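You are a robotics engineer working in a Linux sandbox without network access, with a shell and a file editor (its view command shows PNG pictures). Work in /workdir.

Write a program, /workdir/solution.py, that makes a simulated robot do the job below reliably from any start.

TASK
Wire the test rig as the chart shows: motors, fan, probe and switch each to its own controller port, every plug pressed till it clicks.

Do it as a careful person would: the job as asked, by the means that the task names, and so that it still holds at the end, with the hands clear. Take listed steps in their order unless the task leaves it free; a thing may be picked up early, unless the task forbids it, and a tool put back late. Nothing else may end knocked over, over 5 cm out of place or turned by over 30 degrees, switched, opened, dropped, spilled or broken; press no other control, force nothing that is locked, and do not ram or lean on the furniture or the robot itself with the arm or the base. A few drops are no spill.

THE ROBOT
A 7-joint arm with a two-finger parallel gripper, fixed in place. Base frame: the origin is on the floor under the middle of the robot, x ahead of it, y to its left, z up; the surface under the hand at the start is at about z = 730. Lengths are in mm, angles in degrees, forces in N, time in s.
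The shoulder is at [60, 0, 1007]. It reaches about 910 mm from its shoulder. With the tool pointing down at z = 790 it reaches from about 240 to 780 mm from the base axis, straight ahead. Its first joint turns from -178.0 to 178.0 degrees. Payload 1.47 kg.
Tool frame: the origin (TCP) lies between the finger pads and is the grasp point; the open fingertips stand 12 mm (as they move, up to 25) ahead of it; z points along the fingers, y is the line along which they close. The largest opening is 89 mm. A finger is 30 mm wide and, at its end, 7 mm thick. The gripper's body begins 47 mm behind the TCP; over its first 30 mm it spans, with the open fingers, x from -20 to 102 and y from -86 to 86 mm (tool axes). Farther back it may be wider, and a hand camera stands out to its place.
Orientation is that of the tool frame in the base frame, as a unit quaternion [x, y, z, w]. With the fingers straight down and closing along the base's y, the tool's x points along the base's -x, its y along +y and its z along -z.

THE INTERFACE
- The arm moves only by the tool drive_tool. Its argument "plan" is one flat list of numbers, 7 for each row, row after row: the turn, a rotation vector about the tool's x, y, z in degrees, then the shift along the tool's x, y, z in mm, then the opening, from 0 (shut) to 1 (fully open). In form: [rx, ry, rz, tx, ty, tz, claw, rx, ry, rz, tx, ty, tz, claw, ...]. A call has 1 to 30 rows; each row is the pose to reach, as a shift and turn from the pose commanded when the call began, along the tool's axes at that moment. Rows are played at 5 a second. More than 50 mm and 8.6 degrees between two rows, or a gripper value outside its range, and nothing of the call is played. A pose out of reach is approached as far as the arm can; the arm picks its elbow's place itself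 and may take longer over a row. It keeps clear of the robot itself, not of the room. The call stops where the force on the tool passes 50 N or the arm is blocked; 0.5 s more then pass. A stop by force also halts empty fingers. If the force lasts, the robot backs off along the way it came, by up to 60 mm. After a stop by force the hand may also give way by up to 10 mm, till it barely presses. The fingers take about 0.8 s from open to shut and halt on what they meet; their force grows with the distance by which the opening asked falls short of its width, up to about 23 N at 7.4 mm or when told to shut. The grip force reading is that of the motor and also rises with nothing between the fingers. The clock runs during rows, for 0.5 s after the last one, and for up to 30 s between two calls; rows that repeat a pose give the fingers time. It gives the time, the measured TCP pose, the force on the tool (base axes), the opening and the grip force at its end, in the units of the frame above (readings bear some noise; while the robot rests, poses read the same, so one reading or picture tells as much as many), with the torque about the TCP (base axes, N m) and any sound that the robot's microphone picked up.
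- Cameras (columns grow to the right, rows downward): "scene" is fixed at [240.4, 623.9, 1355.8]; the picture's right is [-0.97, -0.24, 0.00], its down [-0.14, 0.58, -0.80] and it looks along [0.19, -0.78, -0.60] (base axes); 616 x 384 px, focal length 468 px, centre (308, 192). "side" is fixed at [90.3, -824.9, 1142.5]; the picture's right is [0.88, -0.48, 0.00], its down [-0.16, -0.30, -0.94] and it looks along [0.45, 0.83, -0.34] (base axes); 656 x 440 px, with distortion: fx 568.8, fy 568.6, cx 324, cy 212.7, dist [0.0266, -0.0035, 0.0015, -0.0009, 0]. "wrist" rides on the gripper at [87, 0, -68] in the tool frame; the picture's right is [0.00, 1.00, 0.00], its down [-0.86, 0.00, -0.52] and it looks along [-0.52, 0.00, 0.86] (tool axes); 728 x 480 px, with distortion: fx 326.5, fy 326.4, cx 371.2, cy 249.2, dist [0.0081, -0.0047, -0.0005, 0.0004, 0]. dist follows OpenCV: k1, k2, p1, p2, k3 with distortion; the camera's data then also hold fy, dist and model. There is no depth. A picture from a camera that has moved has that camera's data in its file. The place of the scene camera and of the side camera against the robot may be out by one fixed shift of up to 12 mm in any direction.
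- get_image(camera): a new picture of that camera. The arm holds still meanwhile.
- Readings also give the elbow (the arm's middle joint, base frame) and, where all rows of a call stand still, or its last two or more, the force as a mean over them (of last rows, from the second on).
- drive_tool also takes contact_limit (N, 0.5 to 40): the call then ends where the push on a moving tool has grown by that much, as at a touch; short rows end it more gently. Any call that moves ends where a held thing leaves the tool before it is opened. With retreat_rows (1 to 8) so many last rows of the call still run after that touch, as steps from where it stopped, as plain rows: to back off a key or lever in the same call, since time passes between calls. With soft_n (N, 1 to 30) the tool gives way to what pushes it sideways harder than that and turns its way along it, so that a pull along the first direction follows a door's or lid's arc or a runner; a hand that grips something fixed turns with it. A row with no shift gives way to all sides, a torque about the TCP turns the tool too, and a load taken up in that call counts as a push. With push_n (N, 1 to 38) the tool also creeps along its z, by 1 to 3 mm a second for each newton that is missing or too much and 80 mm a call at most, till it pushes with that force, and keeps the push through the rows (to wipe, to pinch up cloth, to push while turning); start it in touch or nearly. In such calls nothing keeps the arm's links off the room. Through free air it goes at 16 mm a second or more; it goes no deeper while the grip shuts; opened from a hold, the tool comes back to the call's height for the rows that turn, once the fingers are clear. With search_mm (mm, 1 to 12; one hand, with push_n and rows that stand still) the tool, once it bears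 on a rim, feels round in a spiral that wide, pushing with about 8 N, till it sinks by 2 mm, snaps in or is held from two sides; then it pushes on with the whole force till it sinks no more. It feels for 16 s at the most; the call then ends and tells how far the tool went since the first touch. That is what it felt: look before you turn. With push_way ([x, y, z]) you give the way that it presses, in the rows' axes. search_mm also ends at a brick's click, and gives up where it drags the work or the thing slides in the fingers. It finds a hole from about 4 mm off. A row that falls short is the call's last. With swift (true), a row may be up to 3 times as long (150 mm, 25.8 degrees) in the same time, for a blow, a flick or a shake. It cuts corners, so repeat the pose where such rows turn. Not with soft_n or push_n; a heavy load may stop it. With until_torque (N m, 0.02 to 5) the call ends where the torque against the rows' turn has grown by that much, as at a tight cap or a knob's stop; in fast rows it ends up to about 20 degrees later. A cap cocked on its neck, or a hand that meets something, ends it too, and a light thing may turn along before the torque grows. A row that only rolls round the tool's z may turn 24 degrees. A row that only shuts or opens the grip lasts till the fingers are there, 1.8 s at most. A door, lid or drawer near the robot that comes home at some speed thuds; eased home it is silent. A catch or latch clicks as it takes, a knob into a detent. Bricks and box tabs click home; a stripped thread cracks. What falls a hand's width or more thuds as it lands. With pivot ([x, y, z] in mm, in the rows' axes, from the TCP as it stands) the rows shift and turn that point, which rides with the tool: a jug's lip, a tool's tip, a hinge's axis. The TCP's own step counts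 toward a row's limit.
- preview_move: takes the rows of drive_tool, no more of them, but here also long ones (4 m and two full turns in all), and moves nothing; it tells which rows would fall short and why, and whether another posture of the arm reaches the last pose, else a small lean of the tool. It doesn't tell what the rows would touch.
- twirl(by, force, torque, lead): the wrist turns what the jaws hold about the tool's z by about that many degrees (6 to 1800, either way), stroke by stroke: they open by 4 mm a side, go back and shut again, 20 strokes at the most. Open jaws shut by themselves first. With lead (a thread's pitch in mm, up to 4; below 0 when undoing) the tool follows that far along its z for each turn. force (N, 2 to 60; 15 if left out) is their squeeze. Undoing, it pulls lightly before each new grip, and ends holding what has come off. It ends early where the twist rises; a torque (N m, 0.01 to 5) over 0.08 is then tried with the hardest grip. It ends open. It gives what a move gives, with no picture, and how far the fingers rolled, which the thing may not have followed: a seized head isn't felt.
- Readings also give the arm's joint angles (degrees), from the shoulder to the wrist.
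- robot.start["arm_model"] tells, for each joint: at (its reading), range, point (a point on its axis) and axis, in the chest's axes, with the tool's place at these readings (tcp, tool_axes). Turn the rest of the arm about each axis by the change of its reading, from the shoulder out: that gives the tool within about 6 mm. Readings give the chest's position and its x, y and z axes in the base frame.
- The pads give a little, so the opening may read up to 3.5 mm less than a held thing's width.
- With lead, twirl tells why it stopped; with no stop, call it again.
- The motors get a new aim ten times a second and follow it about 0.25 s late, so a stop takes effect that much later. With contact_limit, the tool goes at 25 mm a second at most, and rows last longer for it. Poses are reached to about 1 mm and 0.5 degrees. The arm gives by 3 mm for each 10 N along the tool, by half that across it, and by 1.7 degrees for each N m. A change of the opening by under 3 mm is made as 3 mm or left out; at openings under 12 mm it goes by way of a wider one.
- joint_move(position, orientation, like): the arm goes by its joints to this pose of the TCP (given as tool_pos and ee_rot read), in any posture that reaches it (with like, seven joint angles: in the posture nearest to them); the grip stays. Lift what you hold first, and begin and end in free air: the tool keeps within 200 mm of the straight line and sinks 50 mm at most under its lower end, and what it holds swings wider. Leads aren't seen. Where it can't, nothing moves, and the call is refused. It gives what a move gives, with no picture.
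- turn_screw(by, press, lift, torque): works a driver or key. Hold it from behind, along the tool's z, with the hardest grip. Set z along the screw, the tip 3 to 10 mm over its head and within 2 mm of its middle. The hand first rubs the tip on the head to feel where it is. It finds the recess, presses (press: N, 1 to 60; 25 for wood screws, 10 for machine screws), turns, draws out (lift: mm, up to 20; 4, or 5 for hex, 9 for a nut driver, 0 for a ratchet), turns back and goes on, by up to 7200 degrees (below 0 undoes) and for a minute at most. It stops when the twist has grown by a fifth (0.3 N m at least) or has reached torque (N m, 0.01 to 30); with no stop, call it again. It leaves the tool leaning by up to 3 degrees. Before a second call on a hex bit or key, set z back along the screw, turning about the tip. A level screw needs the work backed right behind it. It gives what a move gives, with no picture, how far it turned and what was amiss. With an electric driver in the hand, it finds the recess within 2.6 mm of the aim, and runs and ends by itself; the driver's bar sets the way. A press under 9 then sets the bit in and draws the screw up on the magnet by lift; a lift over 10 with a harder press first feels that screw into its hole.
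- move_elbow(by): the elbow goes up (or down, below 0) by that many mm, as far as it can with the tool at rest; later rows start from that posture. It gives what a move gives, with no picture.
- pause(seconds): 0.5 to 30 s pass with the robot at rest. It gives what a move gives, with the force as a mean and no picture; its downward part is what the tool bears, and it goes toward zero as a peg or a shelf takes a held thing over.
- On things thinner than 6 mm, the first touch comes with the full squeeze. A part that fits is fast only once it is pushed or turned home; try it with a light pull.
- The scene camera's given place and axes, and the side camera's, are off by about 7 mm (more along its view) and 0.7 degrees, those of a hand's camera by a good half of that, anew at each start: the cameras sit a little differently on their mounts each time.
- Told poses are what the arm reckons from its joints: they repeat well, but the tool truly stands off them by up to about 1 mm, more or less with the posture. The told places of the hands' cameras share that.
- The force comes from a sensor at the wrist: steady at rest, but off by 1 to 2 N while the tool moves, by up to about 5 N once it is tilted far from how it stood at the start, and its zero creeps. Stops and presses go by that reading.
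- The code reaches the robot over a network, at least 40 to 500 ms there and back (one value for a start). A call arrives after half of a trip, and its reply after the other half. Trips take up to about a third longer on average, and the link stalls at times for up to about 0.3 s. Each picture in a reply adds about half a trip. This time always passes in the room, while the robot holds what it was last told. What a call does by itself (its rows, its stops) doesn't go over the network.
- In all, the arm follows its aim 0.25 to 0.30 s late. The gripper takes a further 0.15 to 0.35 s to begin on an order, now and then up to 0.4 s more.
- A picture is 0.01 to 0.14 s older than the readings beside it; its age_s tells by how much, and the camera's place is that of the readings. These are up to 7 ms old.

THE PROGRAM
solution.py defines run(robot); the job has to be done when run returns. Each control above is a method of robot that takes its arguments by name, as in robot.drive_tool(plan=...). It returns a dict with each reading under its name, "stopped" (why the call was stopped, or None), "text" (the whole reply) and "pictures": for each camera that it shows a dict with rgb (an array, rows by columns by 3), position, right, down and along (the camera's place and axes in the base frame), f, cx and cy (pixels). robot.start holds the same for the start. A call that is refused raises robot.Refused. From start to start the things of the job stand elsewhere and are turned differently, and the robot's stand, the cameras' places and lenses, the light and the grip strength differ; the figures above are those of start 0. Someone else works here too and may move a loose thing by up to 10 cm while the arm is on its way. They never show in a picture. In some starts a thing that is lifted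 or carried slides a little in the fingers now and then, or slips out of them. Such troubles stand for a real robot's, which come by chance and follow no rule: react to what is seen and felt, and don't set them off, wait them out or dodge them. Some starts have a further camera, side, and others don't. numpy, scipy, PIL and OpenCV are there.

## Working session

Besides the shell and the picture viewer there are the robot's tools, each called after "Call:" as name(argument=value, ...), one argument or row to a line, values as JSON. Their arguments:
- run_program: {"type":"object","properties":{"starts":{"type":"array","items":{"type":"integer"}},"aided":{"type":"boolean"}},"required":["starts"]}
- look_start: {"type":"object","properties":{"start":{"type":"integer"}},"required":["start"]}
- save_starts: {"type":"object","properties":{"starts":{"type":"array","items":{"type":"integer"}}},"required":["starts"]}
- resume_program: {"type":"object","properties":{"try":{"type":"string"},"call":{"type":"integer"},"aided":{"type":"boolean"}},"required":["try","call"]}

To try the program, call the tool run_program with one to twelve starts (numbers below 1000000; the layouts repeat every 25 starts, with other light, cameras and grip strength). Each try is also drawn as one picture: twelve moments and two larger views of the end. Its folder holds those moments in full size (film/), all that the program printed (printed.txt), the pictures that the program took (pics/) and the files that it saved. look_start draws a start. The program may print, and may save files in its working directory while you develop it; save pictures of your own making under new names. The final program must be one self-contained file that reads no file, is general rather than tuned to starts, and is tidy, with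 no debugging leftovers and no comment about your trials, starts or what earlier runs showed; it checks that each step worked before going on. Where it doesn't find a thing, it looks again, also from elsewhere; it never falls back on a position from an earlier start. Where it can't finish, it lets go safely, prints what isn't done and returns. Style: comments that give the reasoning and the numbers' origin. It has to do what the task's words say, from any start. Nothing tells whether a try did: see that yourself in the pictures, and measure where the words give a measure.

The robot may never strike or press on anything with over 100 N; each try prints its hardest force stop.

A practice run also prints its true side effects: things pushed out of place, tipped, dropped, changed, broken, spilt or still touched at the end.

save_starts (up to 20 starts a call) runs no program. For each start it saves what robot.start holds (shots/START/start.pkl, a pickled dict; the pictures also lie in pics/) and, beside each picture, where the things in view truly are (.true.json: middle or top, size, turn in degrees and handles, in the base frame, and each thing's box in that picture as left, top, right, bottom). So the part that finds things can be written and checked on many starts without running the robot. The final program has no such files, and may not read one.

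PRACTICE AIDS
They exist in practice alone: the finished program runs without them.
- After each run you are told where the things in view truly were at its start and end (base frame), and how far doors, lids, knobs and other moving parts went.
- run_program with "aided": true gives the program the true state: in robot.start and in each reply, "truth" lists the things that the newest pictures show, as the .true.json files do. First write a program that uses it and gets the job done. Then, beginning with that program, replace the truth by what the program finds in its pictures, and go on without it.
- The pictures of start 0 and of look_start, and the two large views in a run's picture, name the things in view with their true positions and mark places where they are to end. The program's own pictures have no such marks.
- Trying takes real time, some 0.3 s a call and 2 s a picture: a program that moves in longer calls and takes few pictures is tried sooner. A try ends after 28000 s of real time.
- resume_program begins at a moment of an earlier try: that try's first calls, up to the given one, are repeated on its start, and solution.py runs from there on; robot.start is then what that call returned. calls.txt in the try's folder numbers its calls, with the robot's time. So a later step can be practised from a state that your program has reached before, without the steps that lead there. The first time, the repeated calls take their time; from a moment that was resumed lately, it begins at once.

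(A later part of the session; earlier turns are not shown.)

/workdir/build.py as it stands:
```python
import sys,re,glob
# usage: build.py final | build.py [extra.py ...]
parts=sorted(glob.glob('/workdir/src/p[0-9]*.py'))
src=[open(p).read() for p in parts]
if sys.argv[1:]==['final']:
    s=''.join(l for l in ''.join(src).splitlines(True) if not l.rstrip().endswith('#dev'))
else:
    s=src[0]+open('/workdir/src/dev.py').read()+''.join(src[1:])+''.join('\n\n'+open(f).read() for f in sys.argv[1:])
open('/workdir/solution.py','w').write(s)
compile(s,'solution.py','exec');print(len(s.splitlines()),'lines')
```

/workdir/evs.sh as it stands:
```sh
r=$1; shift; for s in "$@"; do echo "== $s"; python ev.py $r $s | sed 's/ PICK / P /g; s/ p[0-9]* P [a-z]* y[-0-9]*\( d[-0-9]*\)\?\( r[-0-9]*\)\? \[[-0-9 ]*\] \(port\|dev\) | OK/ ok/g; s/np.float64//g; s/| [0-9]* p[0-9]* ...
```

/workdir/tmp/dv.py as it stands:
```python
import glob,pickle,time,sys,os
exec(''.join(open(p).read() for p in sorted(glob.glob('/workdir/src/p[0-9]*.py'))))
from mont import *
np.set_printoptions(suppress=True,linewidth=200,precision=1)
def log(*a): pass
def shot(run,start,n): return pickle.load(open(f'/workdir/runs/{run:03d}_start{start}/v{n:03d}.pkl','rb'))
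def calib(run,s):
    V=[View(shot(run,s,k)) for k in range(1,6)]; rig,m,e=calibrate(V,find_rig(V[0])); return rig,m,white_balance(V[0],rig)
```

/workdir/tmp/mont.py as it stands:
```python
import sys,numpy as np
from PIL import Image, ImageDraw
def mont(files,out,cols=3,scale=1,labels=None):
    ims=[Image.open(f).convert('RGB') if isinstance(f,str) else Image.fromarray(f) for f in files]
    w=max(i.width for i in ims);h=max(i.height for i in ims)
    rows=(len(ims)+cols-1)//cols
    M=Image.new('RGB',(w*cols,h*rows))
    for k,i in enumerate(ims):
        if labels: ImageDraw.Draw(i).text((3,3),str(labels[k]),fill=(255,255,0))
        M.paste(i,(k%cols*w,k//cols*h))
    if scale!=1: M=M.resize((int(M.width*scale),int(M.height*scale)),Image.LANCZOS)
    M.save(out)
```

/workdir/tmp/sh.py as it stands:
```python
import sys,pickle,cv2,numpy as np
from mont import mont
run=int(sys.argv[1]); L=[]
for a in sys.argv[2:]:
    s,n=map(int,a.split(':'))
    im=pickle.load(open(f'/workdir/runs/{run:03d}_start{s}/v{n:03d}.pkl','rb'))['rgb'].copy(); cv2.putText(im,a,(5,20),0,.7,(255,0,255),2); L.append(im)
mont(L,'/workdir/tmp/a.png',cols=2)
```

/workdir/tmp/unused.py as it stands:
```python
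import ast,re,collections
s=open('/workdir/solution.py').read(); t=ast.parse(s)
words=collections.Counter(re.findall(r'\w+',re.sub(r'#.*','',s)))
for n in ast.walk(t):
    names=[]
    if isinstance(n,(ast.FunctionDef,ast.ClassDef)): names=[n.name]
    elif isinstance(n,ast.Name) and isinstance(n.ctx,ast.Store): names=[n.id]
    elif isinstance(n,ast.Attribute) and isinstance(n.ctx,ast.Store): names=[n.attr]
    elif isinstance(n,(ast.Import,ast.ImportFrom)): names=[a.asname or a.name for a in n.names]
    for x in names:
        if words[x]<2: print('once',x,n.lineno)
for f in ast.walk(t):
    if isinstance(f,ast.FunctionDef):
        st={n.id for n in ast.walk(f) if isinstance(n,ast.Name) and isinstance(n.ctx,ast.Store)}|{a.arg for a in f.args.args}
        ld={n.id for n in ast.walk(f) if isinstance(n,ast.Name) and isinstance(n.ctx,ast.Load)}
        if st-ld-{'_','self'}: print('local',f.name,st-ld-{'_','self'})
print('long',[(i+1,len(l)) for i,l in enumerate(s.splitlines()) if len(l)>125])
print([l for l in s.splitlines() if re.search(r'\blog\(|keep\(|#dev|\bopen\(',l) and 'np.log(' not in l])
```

Call:
resume_program(
  try="028_start88",
  call=401,
)

```text
start 88: the program ran to its end; ended at 1390 s after 330 calls; force stops 0; side effects: none; picture: runs/030_start88/film.png
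truly, at the start (base frame, mm): black motor lead middle [652.0, 240.0, 732.0]; motor lead plug middle [539.0, 249.0, 735.0], turned -83.0 degrees; motor lead plug middle [545.0, 206.0, 735.0], turned -83.0 degrees; red fan lead middle [236.0, -25.0, 732.0]; fan lead plug middle [234.0, 187.0, 735.0], turned -180.0 degrees; fan lead plug middle [237.0, -236.0, 735.0], turned 0.0 degrees; black motor lead middle [284.0, 8.0, 732.0]; motor lead plug middle [292.0, 219.0, 735.0], turned 178.0 degrees; motor lead plug middle [278.0, -203.0, 735.0], turned -2.0 degrees; blue probe lead middle [336.0, -85.0, 733.0]; probe lead plug middle [364.0, 124.0, 735.0], turned 174.0 degrees; probe lead plug middle [316.0, -296.0, 735.0], turned -2.0 degrees; black motor lead middle [559.0, -348.0, 732.0]; motor lead plug middle [482.0, -265.0, 735.0], turned -126.0 degrees; motor lead plug middle [456.0, -301.0, 735.0], turned -126.0 degrees; yellow switch lead middle [332.0, -102.0, 732.0]
truly, at the end (base frame, mm): black motor lead middle [652.0, 240.0, 732.0]; motor lead plug middle [539.0, 249.0, 735.0], turned -83.0 degrees; motor lead plug middle [545.0, 206.0, 735.0], turned -83.0 degrees; red fan lead middle [285.0, -40.0, 754.0]; fan lead plug middle [448.0, -32.0, 778.0], turned 90.0 degrees; black motor lead middle [287.0, 10.0, 732.0]; motor lead plug middle [289.0, 222.0, 735.0], turned -178.0 degrees; motor lead plug middle [278.0, -202.0, 735.0], turned -2.0 degrees; blue probe lead middle [501.0, -75.0, 774.0]; probe lead plug middle [570.0, -43.0, 772.0], turned -89.0 degrees; probe lead plug middle [448.0, -95.0, 778.0], turned -89.0 degrees; black motor lead middle [559.0, -348.0, 732.0]; motor lead plug middle [482.0, -265.0, 735.0], turned -126.0 degrees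; motor lead plug middle [456.0, -301.0, 735.0], turned -126.0 degrees; yellow switch lead middle [476.0, -109.0, 779.0]; switch lead plug middle [570.0, -154.0, 772.0], turned -91.0 degrees
Trouble: no plug could be brought home in the socket at (122, 84, 34).
5 sssssps loose 6
```

```bash
cd /workdir; bash evs.sh 030 88 | sed 's/np.int64//g'; grep "^PIC\|^SEEN\|SEATED" runs/030_start88/log.txt | tr '\n' ' ' | cut -c1-900
```

```text
== 88
841 p7 RECOUNT {(0, -80, 40): (0), dev: (0), port: (0), dev: (0), port: np. | COOLING | HEMMED | 914 p22 !! found no way to lay red out | HEMMED | 940 p25 !! found no way to lay red out++ | 1039 p43 SEEN 1 aaaaaad 4 | 1066 ok | 1189 p55 SEEN 0 aaaaaa 5 | 1189 p55 !! a was not seen | 1232 p67 SEEN 1 aaaaaa 5 | 1232 p67 !! a was not seen+ | 1348 p91 SEEN 3 aaaaaa 5 | 1348 p91 !! a was not seen | 1366 p91 !! no could be brought home in socket at dev | 1381 p96 SEEN 0 aaaaaa 5
PIC 1 PIC 2 PIC 3 PIC 4 PIC 5 PIC 6 PIC 7 PIC 8 PIC 9 PIC 10 PIC 11 PIC 12 PIC 13 PIC 14 PIC 15 PIC 16 PIC 17 PIC 18 PIC 19 SEEN 1 aaaaaadd 4 PIC 20 PIC 21 PIC 22 PIC 23 PIC 24 PIC 25 PIC 26 PIC 27 PIC 28 PIC 29 PIC 30 PIC 31 PIC 32 PIC 33 PIC 34 PIC 35 PIC 36 PIC 37 PIC 38 PIC 39 PIC 40 PIC 41 PIC 42 PIC 43 SEEN 1 aaaaaad 4 PIC 44 PIC 45 PIC 46 PICK <red [367.8 126.6 737.5] y61 d-8 r77 s1.00> [-80.  141.2   7.5] (0, -16, 40) PIC 47 PIC 48 PIC 49 PIC 50 SEATED (0, -16, 40) 90 PIC 51 PIC 52 PIC 53 PIC 54 PIC 55 SEEN 0 aaaaaa 5 PIC 56 PIC 57 PIC 58 PIC 59 PIC 60 PIC 61 PIC 62 PIC 63 PIC 64 PIC 65 PIC 66 PIC 67 SEEN 1 aaaaaa 5 PIC 68 PIC 69 PIC 70 PIC 71 PIC 72 PIC 73 PIC 74 PIC 75 PIC 76 PIC 77 PIC 78 PIC 79 SEEN 2 aaaaaaa 5 PIC 80 PIC 81 PIC 82 PIC 83 PIC 84 PIC 85 PIC 86 PIC 87 PIC 88 PIC 89 PIC 90 PIC 91 SEEN 3 aaaaaa 5 PIC 92 PIC 93 PIC 94 PIC 95 PIC 96 SEEN 0 aaaaaa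 5 
```

```bash
cd /workdir/tmp; python sh.py 30 88:10 88:22 88:51 88:55; grep -A9 "^SEEN 1 aaaaaadd\|^SEEN 1 aaaaaad " ../runs/030_start88/log.txt | grep "red"; grep INSPECT ../runs/030_start88/log.txt
```

```text
  plug <red [365.6 127.6 738.4] y62 d-7 r77 s0.97> [-82.2 142.2   8.4] 5
  plug <red [176.5  29.9 736. ] y20 d16 r-24 s0.93> [-271.3   44.6    6. ] 3
  plug <red [367.2 126.7 738. ] y61 d-7 r77 s0.99> [-80.5 141.3   8. ] 4
  INSPECT <red [176.8  29.5 734.9] y19 d-0 r-19 s0.82> [-271.    44.2    4.9] 1 moved [ 0.3 -0.4 -1.1]
  INSPECT <red [176.7  29.3 734.9] y19 d-0 r-19 s0.84> [-271.1   44.     4.9] 1 moved [-0.1 -0.2 -0. ]
  INSPECT <red [177.1  29.3 735.6] y20 d4 r-23 s0.76> [-270.7   43.9    5.6] 1 moved [ 0.3 -0.1  0.7]
  INSPECT <red [177.8  29.7 735.8] y19 d5 r-89 s0.76> [-270.    44.4    5.8] 1 moved [0.7 0.5 0.2]
  INSPECT <red [367.8 126.6 737.5] y61 d-8 r77 s1.00> [-80.  141.2   7.5] 3 moved [ 0.5 -0.1 -0.5]
```

View /workdir/tmp/a.png

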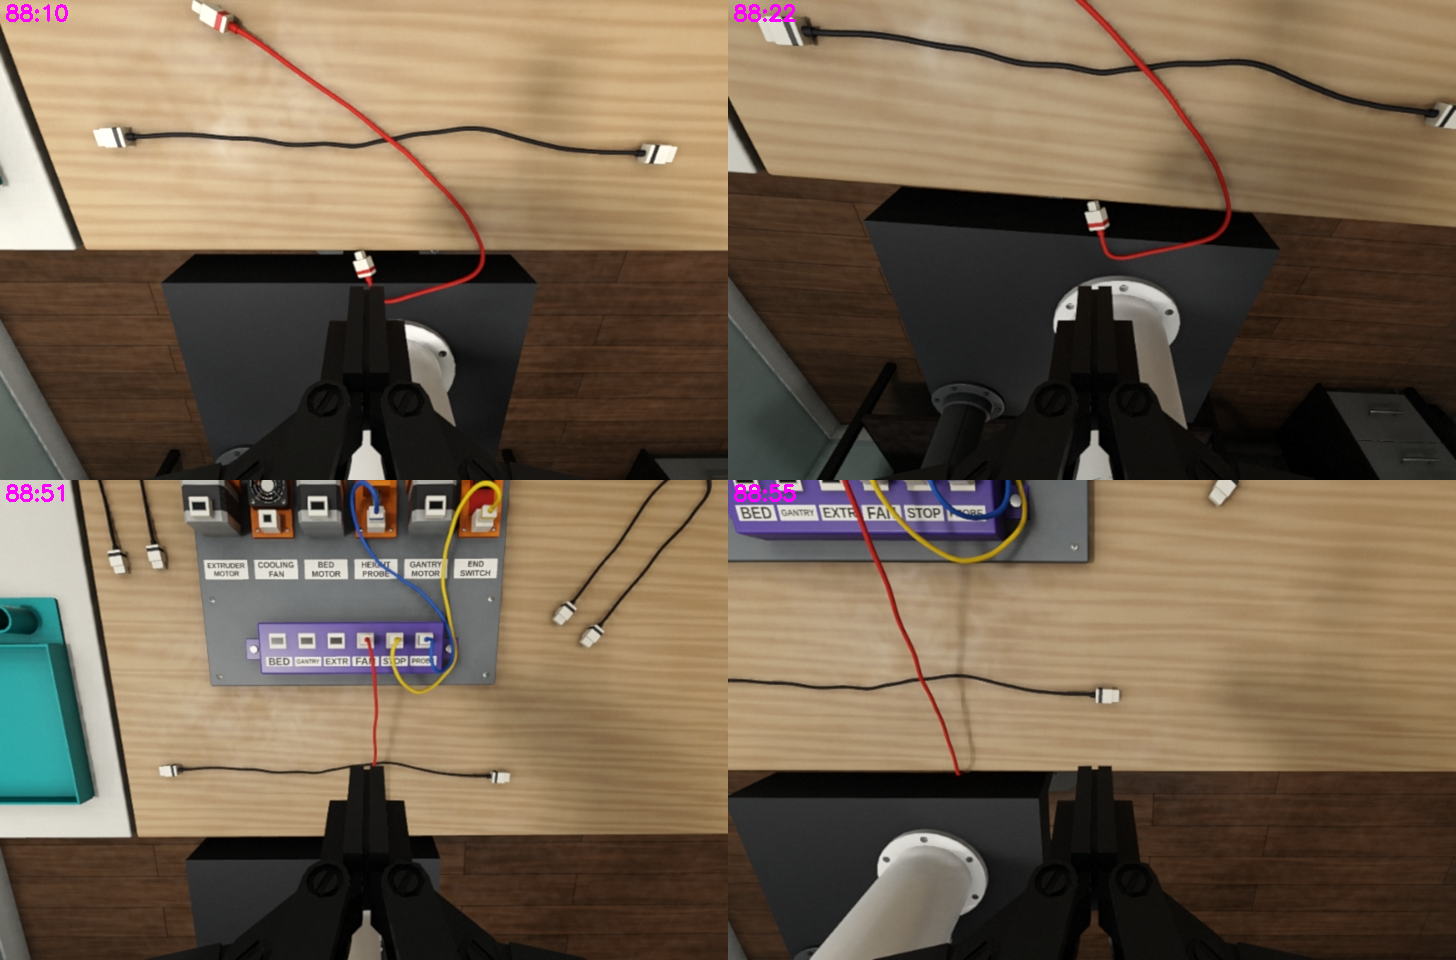

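```bash
cd /workdir; for d in runs/01[5-9]_* runs/02[0-8]_*; do [ -f $d/log.txt ] || continue; n=$(grep -c "not seen" $d/log.txt); p=$(tail -1 $d/printed.txt | cut -c1-40); if [ $n -gt 0 ] || ! echo "$p" | grep -q "^12 ssssssssssss loose 0"; then echo "$d notseen=$n $p"; fi; done; ls runs | cut -c1-3 | uniq -c | tail -18 | tr '\n' ' '
```

```text
runs/015_start11 notseen=0 0 []
runs/015_start2 notseen=0 0 []
runs/015_start4 notseen=0 0 []
runs/015_start8 notseen=0 0 []
runs/016_start11 notseen=0 0 []
runs/016_start2 notseen=6 1 ['snap']
runs/016_start4 notseen=0 1 ['snap']
runs/016_start8 notseen=0 0 []
runs/017_start11 notseen=0 10 ssssssssss
runs/017_start2 notseen=1 8 ssssssssps
runs/017_start3 notseen=3 9 sssssssss
runs/017_start4 notseen=3 11 ssssspsssssss
runs/017_start6 notseen=2 11 sssssssssss
runs/017_start8 notseen=17 6 ssssss
runs/018_start3 notseen=0    d 1.9 F [ 4.8 -0.8  7. ] c [-2.  12.9
runs/019_start4 notseen=0 [ 383.  -180.   868.7] [ 383.7 -179.9   
runs/020_start11 notseen=0 after [ 0.8 -0.2  3.3] [0.3 2.3 7.9] 13.
runs/021_start13 notseen=1 7 sssssss loose 4
runs/021_start14 notseen=1 4 ssss loose 7
runs/021_start15 notseen=7 9 sssssssss loose 2
runs/021_start16 notseen=0 6 ssssss loose 6
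runs/021_start17 notseen=0 5 ssssssppps loose 6
runs/021_start19 notseen=10 6 ssssss loose 5
runs/021_start20 notseen=0 5 sssss loose 7
runs/021_start21 notseen=0 9 sssssssss loose 2
runs/021_start22 notseen=4 7 ssssssssspp loose 5
runs/021_start23 notseen=0 8 ssssssss loose 4
runs/021_start24 notseen=2 3 sss loose 8
runs/022_start0 notseen=0 (360, 100, 90) want [-110   54   83  158
runs/023_start27 notseen=16 3 sssppssp loose 7
runs/023_start31 notseen=0 10 ssssspssssss loose 2
runs/023_start32 notseen=13 4 ssss loose 6
runs/023_start33 notseen=1 9 sssssssss loose 2
runs/023_start36 notseen=10 10 ssssssssssp loose 0
runs/023_start37 notseen=0 8 ssssspsss loose 9
runs/024_start36 notseen=0 pic 33 13.9 z 0.8 13.0
runs/025_start52 notseen=0 KeyError: 'tool_pos'
runs/025_start53 notseen=0 KeyError: 'tool_pos'
runs/025_start54 notseen=0 KeyError: 'tool_pos'
runs/025_start56 notseen=0 KeyError: 'tool_pos'
runs/025_start58 notseen=0 KeyError: 'tool_pos'
runs/025_start59 notseen=0 KeyError: 'tool_pos'
runs/025_start60 notseen=0 KeyError: 'tool_pos'
runs/025_start62 notseen=0 KeyError: 'tool_pos'
runs/025_start66 notseen=0 KeyError: 'tool_pos'
runs/025_start69 notseen=0 KeyError: 'tool_pos'
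runs/026_start52 notseen=0 4 ssss loose 8
runs/026_start53 notseen=0 2 ss loose 10
runs/026_start54 notseen=0 0  loose 11
runs/026_start56 notseen=0 1 s loose 11
runs/026_start58 notseen=0 0  loose 11
runs/026_start59 notseen=0 1 s loose 11
runs/026_start62 notseen=0 2 ss loose 10
runs/026_start66 notseen=0 2 ss loose 9
runs/026_start69 notseen=0 3 sss loose 9
runs/028_start88 notseen=0 12 ssssspsssssss loose 1
runs/028_start96 notseen=5 10 sssssssssppsss loose 0
      1 013      12 014       4 015       4 016       6 017       1 018       1 019       1 020      12 021       1 022      12 023       1 024      10 025       9 026      12 027      12 028       1 029       1 030 
```

```bash
cd /workdir; python build.py; cd tmp; timeout 500 python sim.py 2>&1 | tail -12 | cut -c1-200; cd ..; rm -rf src_v8; cp -r src src_v8; python build.py final; python tmp/unused.py; python build.py
```

```text
2000 lines
TROUBLE no plug could be brought home in the socket at (0, 48, 40)
Trouble: no plug could be brought home in the socket at (0, 48, 40).
WIRE bed motor 755
TROUBLE no plug could be brought home in the socket at (0, 80, 40)
Trouble: no plug could be brought home in the socket at (0, 80, 40).
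WIRE gantry motor 968
TROUBLE no plug could be brought home in the socket at (0, 48, 40)
Trouble: no plug could be brought home in the socket at (0, 48, 40).
WIRE bed motor 1181
TROUBLE no plug could be brought home in the socket at (0, 80, 40)
Trouble: no plug could be brought home in the socket at (0, 80, 40).
8 80.09044599533081
1945 lines
long []
[]
2000 lines
```

Call:
run_program(
  starts=[98,100,101,102,104,106,107,109,113,115,117,121],
)

```text
start 98: the program ran to its end; ended at 1926 s after 1072 calls; force stops 0; side effects: none; picture: runs/031_start98/film.png
truly, at the start (base frame, mm): black motor lead middle [575.0, 235.0, 732.0]; motor lead plug middle [463.0, 257.0, 735.0], turned -90.0 degrees; motor lead plug middle [464.0, 213.0, 735.0], turned -90.0 degrees; red fan lead middle [254.0, 25.0, 732.0]; fan lead plug middle [270.0, 236.0, 735.0], turned 176.0 degrees; fan lead plug middle [239.0, -186.0, 735.0], turned -4.0 degrees; black motor lead middle [274.0, -124.0, 732.0]; motor lead plug middle [281.0, 87.0, 735.0], turned 176.0 degrees; motor lead plug middle [279.0, -335.0, 735.0], turned 4.0 degrees; blue probe lead middle [365.0, -64.0, 732.0]; probe lead plug middle [369.0, 147.0, 735.0], turned 179.0 degrees; probe lead plug middle [360.0, -276.0, 735.0], turned -1.0 degrees; black motor lead middle [567.0, -257.0, 732.0]; motor lead plug middle [454.0, -268.0, 735.0], turned -73.0 degrees; motor lead plug middle [467.0, -311.0, 735.0], turned -73.0 degrees; yellow switch lead middle [275.0, -32.0, 735.0]
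truly, at the end (base frame, mm): black motor lead middle [532.0, 27.0, 792.0]; motor lead plug middle [448.0, 64.0, 779.0], turned -90.0 degrees; motor lead plug middle [571.0, 13.0, 800.0], turned 90.0 degrees; red fan lead middle [555.0, 60.0, 801.0]; fan lead plug middle [449.0, -31.0, 778.0], turned -90.0 degrees; fan lead plug middle [571.0, 69.0, 772.0], turned -90.0 degrees; black motor lead middle [533.0, 106.0, 793.0]; motor lead plug middle [448.0, 1.0, 778.0], turned -90.0 degrees; motor lead plug middle [570.0, 125.0, 800.0], turned -90.0 degrees; blue probe lead middle [508.0, -71.0, 773.0]; probe lead plug middle [570.0, -43.0, 772.0], turned -90.0 degrees; probe lead plug middle [448.0, -95.0, 778.0], turned -88.0 degrees; black motor lead middle [527.0, -47.0, 795.0]; motor lead plug middle [448.0, 33.0, 778.0], turned -90.0 degrees; motor lead plug middle [570.0, -99.0, 799.0], turned 90.0 degrees; yellow switch lead middle [567.0, -86.0, 789.0]
12 ssssssssssss loose 1

start 100: the program ran to its end; ended at 1577 s after 974 calls; force stops 0; side effects: none; picture: runs/031_start100/film.png
truly, at the start (base frame, mm): black motor lead middle [600.0, 149.0, 732.0]; motor lead plug middle [503.0, 202.0, 735.0], turned -115.0 degrees; motor lead plug middle [485.0, 162.0, 735.0], turned -115.0 degrees; red fan lead middle [331.0, -7.0, 734.0]; fan lead plug middle [372.0, 200.0, 735.0], turned 169.0 degrees; fan lead plug middle [290.0, -213.0, 735.0], turned -10.0 degrees; black motor lead middle [355.0, -151.0, 733.0]; motor lead plug middle [311.0, 55.0, 735.0], turned -169.0 degrees; motor lead plug middle [401.0, -357.0, 735.0], turned 12.0 degrees; blue probe lead middle [425.0, -45.0, 732.0]; probe lead plug middle [427.0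, 166.0, 735.0], turned 180.0 degrees; probe lead plug middle [424.0, -257.0, 735.0], turned 0.0 degrees; black motor lead middle [614.0, -358.0, 732.0]; motor lead plug middle [512.0, -310.0, 735.0], turned -104.0 degrees; motor lead plug middle [501.0, -353.0, 735.0], turned -104.0 degrees; yellow switch lead middle [339.0, -120.0, 732.0]
truly, at the end (base frame, mm): black motor lead middle [582.0, -21.0, 788.0]; motor lead plug middle [498.0, 15.0, 778.0], turned -90.0 degrees; motor lead plug middle [620.0, -37.0, 799.0], turned 90.0 degrees; red fan lead middle [614.0, -66.0, 819.0]; fan lead plug middle [620.0, 19.0, 772.0], turned -90.0 degrees; fan lead plug middle [498.0, -81.0, 778.0], turned -90.0 degrees; black motor lead middle [577.0, 61.0, 798.0]; motor lead plug middle [498.0, -49.0, 777.0], turned -90.0 degrees; motor lead plug middle [620.0, 75.0, 799.0], turned -90.0 degrees; blue probe lead middle [610.0, -165.0, 789.0]; probe lead plug middle [620.0, -93.0, 772.0], turned -90.0 degrees; probe lead plug middle [498.0, -145.0, 778.0], turned -90.0 degrees; black motor lead middle [571.0, -103.0, 809.0]; motor lead plug middle [498.0, -17.0, 777.0], turned -90.0 degrees; motor lead plug middle [620.0, -149.0, 799.0], turned 90.0 degrees; yellow switch lead middle [620.0, -142.0, 825.0]
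12 ssssssssssss loose 0

start 101: the program ran to its end; ended at 2302 s after 1198 calls; force stops 0; side effects: none; picture: runs/031_start101/film.png
truly, at the start (base frame, mm): black motor lead middle [666.0, 197.0, 732.0]; motor lead plug middle [553.0, 202.0, 735.0], turned -82.0 degrees; motor lead plug middle [560.0, 159.0, 735.0], turned -82.0 degrees; red fan lead middle [384.0, -56.0, 732.0]; fan lead plug middle [370.0, 155.0, 735.0], turned -176.0 degrees; fan lead plug middle [398.0, -267.0, 735.0], turned 4.0 degrees; black motor lead middle [461.0, -134.0, 734.0]; motor lead plug middle [396.0, 68.0, 735.0], turned -162.0 degrees; motor lead plug middle [525.0, -335.0, 737.0], turned 19.0 degrees; blue probe lead middle [520.0, -81.0, 732.0]; probe lead plug middle [520.0, 131.0, 735.0], turned -180.0 degrees; probe lead plug middle [520.0, -293.0, 735.0], turned 0.0 degrees; black motor lead middle [680.0, -396.0, 732.0]; motor lead plug middle [594.0, -323.0, 735.0], turned -119.0 degrees; motor lead plug middle [572.0, -361.0, 735.0], turned -119.0 degrees; yellow switch lead middle [461.0, -45.0, 733.0]
truly, at the end (base frame, mm): black motor lead middle [684.0, -27.0, 790.0]; motor lead plug middle [598.0, 15.0, 778.0], turned -90.0 degrees; motor lead plug middle [721.0, -37.0, 800.0], turned 90.0 degrees; red fan lead middle [678.0, 17.0, 783.0]; fan lead plug middle [598.0, -81.0, 778.0], turned -90.0 degrees; fan lead plug middle [720.0, 19.0, 772.0], turned -90.0 degrees; black motor lead middle [675.0, 56.0, 793.0]; motor lead plug middle [598.0, -49.0, 778.0], turned -90.0 degrees; motor lead plug middle [720.0, 75.0, 799.0], turned -90.0 degrees; blue probe lead middle [650.0, -143.0, 773.0]; probe lead plug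 middle [721.0, -93.0, 772.0], turned -90.0 degrees; probe lead plug middle [598.0, -146.0, 778.0], turned -89.0 degrees; black motor lead middle [677.0, -80.0, 797.0]; motor lead plug middle [598.0, -17.0, 778.0], turned -91.0 degrees; motor lead plug middle [720.0, -149.0, 800.0], turned 90.0 degrees; yellow switch lead middle [642.0, -168.0, 781.0]
12 ssssssssssss loose 0

start 102: the program ran to its end; ended at 2021 s after 1036 calls; force stops 0; side effects: none; picture: runs/031_start102/film.png
truly, at the start (base frame, mm): black motor lead middle [785.0, 299.0, 732.0]; motor lead plug middle [678.0, 336.0, 735.0], turned -98.0 degrees; motor lead plug middle [672.0, 292.0, 735.0], turned -98.0 degrees; red fan lead middle [366.0, 23.0, 732.0]; fan lead plug middle [367.0, 235.0, 735.0], turned 180.0 degrees; fan lead plug middle [365.0, -188.0, 735.0], turned 0.0 degrees; black motor lead middle [485.0, 23.0, 733.0]; motor lead plug middle [443.0, 230.0, 735.0], turned -171.0 degrees; motor lead plug middle [528.0, -184.0, 735.0], turned 12.0 degrees; blue probe lead middle [497.0, 142.0, 732.0]; probe lead plug middle [462.0, 348.0, 735.0], turned -176.0 degrees; probe lead plug middle [503.0, -62.0, 735.0], turned -14.0 degrees; black motor lead middle [752.0, -155.0, 732.0]; motor lead plug middle [652.0, -129.0, 735.0], turned -98.0 degrees; motor lead plug middle [646.0, -172.0, 735.0], turned -98.0 degrees; yellow switch lead middle [473.0, 163.0, 733.0]
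truly, at the end (base frame, mm): black motor lead middle [690.0, 134.0, 808.0]; motor lead plug middle [598.0, 165.0, 777.0], turned -90.0 degrees; motor lead plug middle [720.0, 113.0, 800.0], turned 90.0 degrees; red fan lead middle [696.0, 150.0, 805.0]; fan lead plug middle [599.0, 69.0, 778.0], turned -90.0 degrees; fan lead plug middle [720.0, 169.0, 772.0], turned -90.0 degrees; black motor lead middle [715.0, 186.0, 808.0]; motor lead plug middle [598.0, 101.0, 778.0], turned -89.0 degrees; motor lead plug middle [720.0, 225.0, 799.0], turned -89.0 degrees; blue probe lead middle [716.0, 33.0, 783.0]; probe lead plug middle [720.0, 57.0, 771.0], turned -90.0 degrees; probe lead plug middle [598.0, 5.0, 778.0], turned -89.0 degrees; black motor lead middle [625.0, 33.0, 795.0]; motor lead plug middle [598.0, 133.0, 778.0], turned -91.0 degrees; motor lead plug middle [720.0, 1.0, 799.0], turned 90.0 degrees; yellow switch lead middle [671.0, -62.0, 785.0]
12 ssssssssssss loose 0

start 104: the program ran to its end; ended at 2040 s after 1010 calls; force stops 1, the hardest at 50 N; side effects: none; picture: runs/031_start104/film.png
truly, at the start (base frame, mm): black motor lead middle [632.0, 277.0, 732.0]; motor lead plug middle [522.0, 305.0, 735.0], turned -93.0 degrees; motor lead plug middle [520.0, 261.0, 735.0], turned -93.0 degrees; red fan lead middle [335.0, -12.0, 732.0]; fan lead plug middle [332.0, 200.0, 735.0], turned -179.0 degrees; fan lead plug middle [339.0, -223.0, 735.0], turned 1.0 degrees; black motor lead middle [383.0, 10.0, 732.0]; motor lead plug middle [384.0, 221.0, 735.0], turned 180.0 degrees; motor lead plug middle [382.0, -202.0, 735.0], turned 0.0 degrees; blue probe lead middle [440.0, -16.0, 732.0]; probe lead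 plug middle [462.0, 195.0, 735.0], turned 174.0 degrees; probe lead plug middle [418.0, -226.0, 735.0], turned -6.0 degrees; black motor lead middle [621.0, -215.0, 732.0]; motor lead plug middle [510.0, -193.0, 735.0], turned -90.0 degrees; motor lead plug middle [510.0, -237.0, 735.0], turned -90.0 degrees; yellow switch lead middle [416.0, 67.0, 732.0]
truly, at the end (base frame, mm): black motor lead middle [628.0, 75.0, 792.0]; motor lead plug middle [548.0, 115.0, 777.0], turned -90.0 degrees; motor lead plug middle [670.0, 63.0, 799.0], turned 90.0 degrees; red fan lead middle [636.0, 118.0, 790.0]; fan lead plug middle [549.0, 19.0, 778.0], turned -90.0 degrees; fan lead plug middle [671.0, 119.0, 772.0], turned -90.0 degrees; black motor lead middle [628.0, 158.0, 795.0]; motor lead plug middle [548.0, 51.0, 778.0], turned -90.0 degrees; motor lead plug middle [670.0, 175.0, 799.0], turned -90.0 degrees; blue probe lead middle [608.0, -41.0, 774.0]; probe lead plug middle [671.0, 7.0, 772.0], turned -90.0 degrees; probe lead plug middle [548.0, -45.0, 778.0], turned -89.0 degrees; black motor lead middle [631.0, 9.0, 812.0]; motor lead plug middle [548.0, 83.0, 777.0], turned -91.0 degrees; motor lead plug middle [670.0, -49.0, 799.0], turned 90.0 degrees; yellow switch lead middle [577.0, -65.0, 777.0]
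12 ssssssssssss loose 0

start 106: the program ran to its end; ended at 2464 s after 1438 calls; force stops 0; side effects: none; picture: runs/031_start106/film.png
truly, at the start (base frame, mm): black motor lead middle [699.0, 249.0, 732.0]; motor lead plug middle [589.0, 277.0, 735.0], turned -93.0 degrees; motor lead plug middle [587.0, 233.0, 735.0], turned -93.0 degrees; red fan lead middle [417.0, 95.0, 733.0]; fan lead plug middle [417.0, 306.0, 735.0], turned 180.0 degrees; fan lead plug middle [413.0, -116.0, 735.0], turned -4.0 degrees; black motor lead middle [422.0, 4.0, 735.0]; motor lead plug middle [427.0, 215.0, 742.0], turned 175.0 degrees; motor lead plug middle [436.0, -207.0, 735.0], turned 6.0 degrees; blue probe lead middle [516.0, -30.0, 732.0]; probe lead plug middle [505.0, 181.0, 735.0], turned -177.0 degrees; probe lead plug middle [527.0, -242.0, 735.0], turned 3.0 degrees; black motor lead middle [772.0, -282.0, 732.0]; motor lead plug middle [684.0, -212.0, 735.0], turned -117.0 degrees; motor lead plug middle [664.0, -251.0, 735.0], turned -117.0 degrees; yellow switch lead middle [432.0, 84.0, 733.0]
truly, at the end (base frame, mm): black motor lead middle [681.0, 54.0, 797.0]; motor lead plug middle [598.0, 115.0, 778.0], turned -90.0 degrees; motor lead plug middle [720.0, 63.0, 799.0], turned 90.0 degrees; red fan lead middle [719.0, 36.0, 817.0]; fan lead plug middle [721.0, 119.0, 772.0], turned -90.0 degrees; fan lead plug middle [598.0, 19.0, 778.0], turned -90.0 degrees; black motor lead middle [711.0, 78.0, 813.0]; motor lead plug middle [720.0, 175.0, 799.0], turned -90.0 degrees; motor lead plug middle [598.0, 51.0, 777.0], turned -90.0 degrees; blue probe lead middle [658.0, -20.0, 782.0]; probe lead plug middle [721.0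, 7.0, 772.0], turned -90.0 degrees; probe lead plug middle [598.0, -45.0, 778.0], turned -88.0 degrees; black motor lead middle [643.0, -31.0, 803.0]; motor lead plug middle [598.0, 83.0, 778.0], turned -91.0 degrees; motor lead plug middle [720.0, -49.0, 800.0], turned -90.0 degrees; yellow switch lead middle [685.0, -107.0, 784.0]
Trouble: no plug could be brought home in the socket at (122, -84, 62).
12 ssssssssssss loose 0

start 107: the program ran to its end; ended at 2008 s after 979 calls; force stops 0; side effects: none; picture: runs/031_start107/film.png
truly, at the start (base frame, mm): black motor lead middle [647.0, 229.0, 732.0]; motor lead plug middle [536.0, 253.0, 735.0], turned -91.0 degrees; motor lead plug middle [535.0, 209.0, 735.0], turned -91.0 degrees; red fan lead middle [330.0, 35.0, 732.0]; fan lead plug middle [327.0, 246.0, 735.0], turned -179.0 degrees; fan lead plug middle [333.0, -177.0, 735.0], turned 1.0 degrees; black motor lead middle [421.0, -121.0, 733.0]; motor lead plug middle [373.0, 85.0, 735.0], turned -166.0 degrees; motor lead plug middle [477.0, -324.0, 735.0], turned 16.0 degrees; blue probe lead middle [444.0, -82.0, 732.0]; probe lead plug middle [460.0, 129.0, 735.0], turned 180.0 degrees; probe lead plug middle [415.0, -291.0, 735.0], turned -6.0 degrees; black motor lead middle [659.0, -227.0, 732.0]; motor lead plug middle [544.0, -245.0, 735.0], turned -62.0 degrees; motor lead plug middle [565.0, -284.0, 735.0], turned -62.0 degrees; yellow switch lead middle [446.0, -68.0, 734.0]
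truly, at the end (base frame, mm): black motor lead middle [630.0, 26.0, 791.0]; motor lead plug middle [548.0, 65.0, 778.0], turned -91.0 degrees; motor lead plug middle [670.0, 13.0, 799.0], turned 90.0 degrees; red fan lead middle [662.0, -16.0, 790.0]; fan lead plug middle [670.0, 69.0, 772.0], turned -90.0 degrees; fan lead plug middle [548.0, -31.0, 778.0], turned -90.0 degrees; black motor lead middle [619.0, 104.0, 796.0]; motor lead plug middle [548.0, 1.0, 777.0], turned -90.0 degrees; motor lead plug middle [670.0, 125.0, 799.0], turned -89.0 degrees; blue probe lead middle [602.0, -76.0, 777.0]; probe lead plug middle [671.0, -43.0, 772.0], turned -90.0 degrees; probe lead plug middle [548.0, -95.0, 778.0], turned -89.0 degrees; black motor lead middle [631.0, -45.0, 795.0]; motor lead plug middle [548.0, 33.0, 777.0], turned -91.0 degrees; motor lead plug middle [671.0, -99.0, 800.0], turned 90.0 degrees; yellow switch lead middle [615.0, -161.0, 783.0]
12 ssssssssssss loose 0

start 109: the program ran to its end; ended at 1704 s after 998 calls; force stops 0; side effects: none; picture: runs/031_start109/film.png
truly, at the start (base frame, mm): black motor lead middle [750.0, 236.0, 732.0]; motor lead plug middle [637.0, 241.0, 735.0], turned -81.0 degrees; motor lead plug middle [643.0, 197.0, 735.0], turned -81.0 degrees; red fan lead middle [392.0, 43.0, 732.0]; fan lead plug middle [387.0, 255.0, 735.0], turned -179.0 degrees; fan lead plug middle [396.0, -168.0, 735.0], turned 1.0 degrees; black motor lead middle [435.0, -111.0, 732.0]; motor lead plug middle [416.0, 100.0, 735.0], turned -175.0 degrees; motor lead plug middle [453.0, -322.0, 735.0], turned 5.0 degrees; blue probe lead middle [523.0, 21.0, 732.0]; probe lead plug middle [528.0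, 233.0, 735.0], turned 179.0 degrees; probe lead plug middle [518.0, -190.0, 735.0], turned -1.0 degrees; black motor lead middle [734.0, -224.0, 732.0]; motor lead plug middle [619.0, -240.0, 735.0], turned -62.0 degrees; motor lead plug middle [640.0, -279.0, 735.0], turned -62.0 degrees; yellow switch lead middle [476.0, -1.0, 732.0]
truly, at the end (base frame, mm): black motor lead middle [663.0, 6.0, 809.0]; motor lead plug middle [599.0, 66.0, 779.0], turned -90.0 degrees; motor lead plug middle [720.0, 13.0, 799.0], turned 90.0 degrees; red fan lead middle [714.0, -17.0, 797.0]; fan lead plug middle [720.0, 69.0, 772.0], turned -90.0 degrees; fan lead plug middle [598.0, -31.0, 778.0], turned -90.0 degrees; black motor lead middle [661.0, 25.0, 811.0]; motor lead plug middle [599.0, 1.0, 778.0], turned -90.0 degrees; motor lead plug middle [720.0, 125.0, 799.0], turned -90.0 degrees; blue probe lead middle [657.0, -78.0, 782.0]; probe lead plug middle [720.0, -42.0, 772.0], turned -90.0 degrees; probe lead plug middle [598.0, -95.0, 778.0], turned -90.0 degrees; black motor lead middle [638.0, -85.0, 808.0]; motor lead plug middle [598.0, 33.0, 777.0], turned -90.0 degrees; motor lead plug middle [721.0, -99.0, 800.0], turned -90.0 degrees; yellow switch lead middle [629.0, -105.0, 781.0]
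12 ssssssssssss loose 0

start 113: the program ran to its end; ended at 2261 s after 1142 calls; force stops 0; side effects: none; picture: runs/031_start113/film.png
truly, at the start (base frame, mm): black motor lead middle [652.0, 240.0, 732.0]; motor lead plug middle [539.0, 249.0, 735.0], turned -83.0 degrees; motor lead plug middle [545.0, 206.0, 735.0], turned -83.0 degrees; red fan lead middle [236.0, -25.0, 732.0]; fan lead plug middle [234.0, 187.0, 735.0], turned -180.0 degrees; fan lead plug middle [237.0, -236.0, 735.0], turned 0.0 degrees; black motor lead middle [284.0, 8.0, 732.0]; motor lead plug middle [292.0, 219.0, 735.0], turned 178.0 degrees; motor lead plug middle [278.0, -203.0, 735.0], turned -2.0 degrees; blue probe lead middle [336.0, -85.0, 733.0]; probe lead plug middle [364.0, 124.0, 735.0], turned 174.0 degrees; probe lead plug middle [316.0, -296.0, 735.0], turned -2.0 degrees; black motor lead middle [559.0, -348.0, 732.0]; motor lead plug middle [482.0, -265.0, 735.0], turned -126.0 degrees; motor lead plug middle [456.0, -301.0, 735.0], turned -126.0 degrees; yellow switch lead middle [332.0, -102.0, 732.0]
truly, at the end (base frame, mm): black motor lead middle [539.0, 20.0, 797.0]; motor lead plug middle [570.0, 13.0, 799.0], turned -90.0 degrees; motor lead plug middle [448.0, 65.0, 778.0], turned -91.0 degrees; red fan lead middle [568.0, -13.0, 832.0]; fan lead plug middle [571.0, 69.0, 772.0], turned -90.0 degrees; fan lead plug middle [449.0, -31.0, 778.0], turned -90.0 degrees; black motor lead middle [566.0, 31.0, 839.0]; motor lead plug middle [570.0, 125.0, 799.0], turned -90.0 degrees; motor lead plug middle [448.0, 1.0, 778.0], turned -90.0 degrees; blue probe lead middle [513.0, -72.0, 775.0]; probe lead plug middle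 [571.0, -43.0, 772.0], turned -90.0 degrees; probe lead plug middle [448.0, -95.0, 778.0], turned -89.0 degrees; black motor lead middle [483.0, -78.0, 801.0]; motor lead plug middle [448.0, 33.0, 778.0], turned -91.0 degrees; motor lead plug middle [570.0, -99.0, 799.0], turned -90.0 degrees; yellow switch lead middle [502.0, -115.0, 780.0]
12 ssssssssssss loose 0

start 115: the program ran to its end; ended at 1590 s after 986 calls; force stops 0; side effects: none; picture: runs/031_start115/film.png
truly, at the start (base frame, mm): black motor lead middle [681.0, 308.0, 732.0]; motor lead plug middle [589.0, 345.0, 735.0], turned -122.0 degrees; motor lead plug middle [566.0, 307.0, 735.0], turned -122.0 degrees; red fan lead middle [332.0, 136.0, 732.0]; fan lead plug middle [338.0, 346.0, 735.0], turned 180.0 degrees; fan lead plug middle [319.0, -73.0, 735.0], turned -5.0 degrees; black motor lead middle [354.0, 45.0, 733.0]; motor lead plug middle [371.0, 255.0, 735.0], turned 176.0 degrees; motor lead plug middle [333.0, -164.0, 735.0], turned -5.0 degrees; blue probe lead middle [452.0, 11.0, 732.0]; probe lead plug middle [471.0, 221.0, 735.0], turned 176.0 degrees; probe lead plug middle [424.0, -198.0, 735.0], turned -3.0 degrees; black motor lead middle [612.0, -201.0, 732.0]; motor lead plug middle [514.0, -144.0, 735.0], turned -108.0 degrees; motor lead plug middle [500.0, -186.0, 735.0], turned -108.0 degrees; yellow switch lead middle [435.0, -37.0, 733.0]
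truly, at the end (base frame, mm): black motor lead middle [621.0, 110.0, 802.0]; motor lead plug middle [548.0, 165.0, 778.0], turned -90.0 degrees; motor lead plug middle [670.0, 113.0, 799.0], turned 90.0 degrees; red fan lead middle [666.0, 85.0, 820.0]; fan lead plug middle [670.0, 169.0, 772.0], turned -90.0 degrees; fan lead plug middle [548.0, 69.0, 778.0], turned -90.0 degrees; black motor lead middle [632.0, 208.0, 797.0]; motor lead plug middle [548.0, 101.0, 777.0], turned -90.0 degrees; motor lead plug middle [670.0, 225.0, 799.0], turned -90.0 degrees; blue probe lead middle [603.0, 6.0, 777.0]; probe lead plug middle [670.0, 57.0, 772.0], turned -90.0 degrees; probe lead plug middle [548.0, 5.0, 778.0], turned -89.0 degrees; black motor lead middle [647.0, 85.0, 805.0]; motor lead plug middle [548.0, 133.0, 777.0], turned -90.0 degrees; motor lead plug middle [670.0, 1.0, 799.0], turned 90.0 degrees; yellow switch lead middle [666.0, 25.0, 804.0]
12 ssssssssssss loose 0

start 117: the program ran to its end; ended at 1832 s after 993 calls; force stops 0; side effects: none; picture: runs/031_start117/film.png
truly, at the start (base frame, mm): black motor lead middle [553.0, 275.0, 732.0]; motor lead plug middle [445.0, 309.0, 735.0], turned -96.0 degrees; motor lead plug middle [440.0, 265.0, 735.0], turned -96.0 degrees; red fan lead middle [250.0, -58.0, 732.0]; fan lead plug middle [189.0, 145.0, 735.0], turned -158.0 degrees; fan lead plug middle [288.0, -266.0, 735.0], turned 10.0 degrees; black motor lead middle [259.0, 61.0, 732.0]; motor lead plug middle [228.0, 271.0, 735.0], turned -171.0 degrees; motor lead plug middle [293.0, -147.0, 735.0], turned 10.0 degrees; blue probe lead middle [358.0, 11.0, 733.0]; probe lead plug middle [349.0,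 222.0, 735.0], turned -170.0 degrees; probe lead plug middle [358.0, -201.0, 735.0], turned 0.0 degrees; black motor lead middle [632.0, -222.0, 732.0]; motor lead plug middle [526.0, -184.0, 735.0], turned -99.0 degrees; motor lead plug middle [519.0, -227.0, 735.0], turned -99.0 degrees; yellow switch lead middle [345.0, 59.0, 732.0]
truly, at the end (base frame, mm): black motor lead middle [531.0, 73.0, 794.0]; motor lead plug middle [448.0, 115.0, 778.0], turned -90.0 degrees; motor lead plug middle [570.0, 64.0, 799.0], turned 90.0 degrees; red fan lead middle [531.0, 119.0, 784.0]; fan lead plug middle [448.0, 19.0, 778.0], turned -90.0 degrees; fan lead plug middle [571.0, 119.0, 772.0], turned -90.0 degrees; black motor lead middle [564.0, 110.0, 798.0]; motor lead plug middle [448.0, 51.0, 778.0], turned -90.0 degrees; motor lead plug middle [570.0, 175.0, 800.0], turned -90.0 degrees; blue probe lead middle [501.0, -28.0, 774.0]; probe lead plug middle [571.0, 7.0, 772.0], turned -90.0 degrees; probe lead plug middle [448.0, -45.0, 778.0], turned -89.0 degrees; black motor lead middle [532.0, 10.0, 795.0]; motor lead plug middle [448.0, 83.0, 778.0], turned -91.0 degrees; motor lead plug middle [570.0, -49.0, 800.0], turned 90.0 degrees; yellow switch lead middle [544.0, -102.0, 785.0]
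12 ssssssssssss loose 0

start 121: the program ran to its end; ended at 1952 s after 1183 calls; force stops 0; side effects: none; picture: runs/031_start121/film.png
truly, at the start (base frame, mm): black motor lead middle [726.0, 327.0, 732.0]; motor lead plug middle [615.0, 348.0, 735.0], turned -90.0 degrees; motor lead plug middle [615.0, 304.0, 735.0], turned -90.0 degrees; red fan lead middle [276.0, 68.0, 732.0]; fan lead plug middle [282.0, 279.0, 735.0], turned 178.0 degrees; fan lead plug middle [270.0, -144.0, 735.0], turned -2.0 degrees; black motor lead middle [335.0, 44.0, 732.0]; motor lead plug middle [319.0, 255.0, 735.0], turned -174.0 degrees; motor lead plug middle [339.0, -167.0, 735.0], turned 0.0 degrees; blue probe lead middle [417.0, 40.0, 732.0]; probe lead plug middle [398.0, 251.0, 735.0], turned -175.0 degrees; probe lead plug middle [436.0, -170.0, 735.0], turned 5.0 degrees; black motor lead middle [723.0, -126.0, 732.0]; motor lead plug middle [611.0, -111.0, 735.0], turned -86.0 degrees; motor lead plug middle [614.0, -155.0, 735.0], turned -86.0 degrees; yellow switch lead middle [370.0, 144.0, 732.0]
truly, at the end (base frame, mm): black motor lead middle [591.0, 155.0, 805.0]; motor lead plug middle [498.0, 165.0, 778.0], turned -90.0 degrees; motor lead plug middle [620.0, 113.0, 800.0], turned 90.0 degrees; red fan lead middle [621.0, 91.0, 797.0]; fan lead plug middle [620.0, 169.0, 772.0], turned -90.0 degrees; fan lead plug middle [498.0, 69.0, 778.0], turned -90.0 degrees; black motor lead middle [608.0, 152.0, 795.0]; motor lead plug middle [498.0, 101.0, 777.0], turned -90.0 degrees; motor lead plug middle [620.0, 225.0, 799.0], turned -89.0 degrees; blue probe lead middle [556.0, 25.0, 772.0]; probe lead plug middle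 [620.0, 57.0, 772.0], turned -89.0 degrees; probe lead plug middle [498.0, 5.0, 778.0], turned -88.0 degrees; black motor lead middle [613.0, 50.0, 807.0]; motor lead plug middle [620.0, 1.0, 799.0], turned -89.0 degrees; motor lead plug middle [498.0, 133.0, 778.0], turned -91.0 degrees; yellow switch lead middle [591.0, -54.0, 784.0]
12 ssssssssssss loose 0
```

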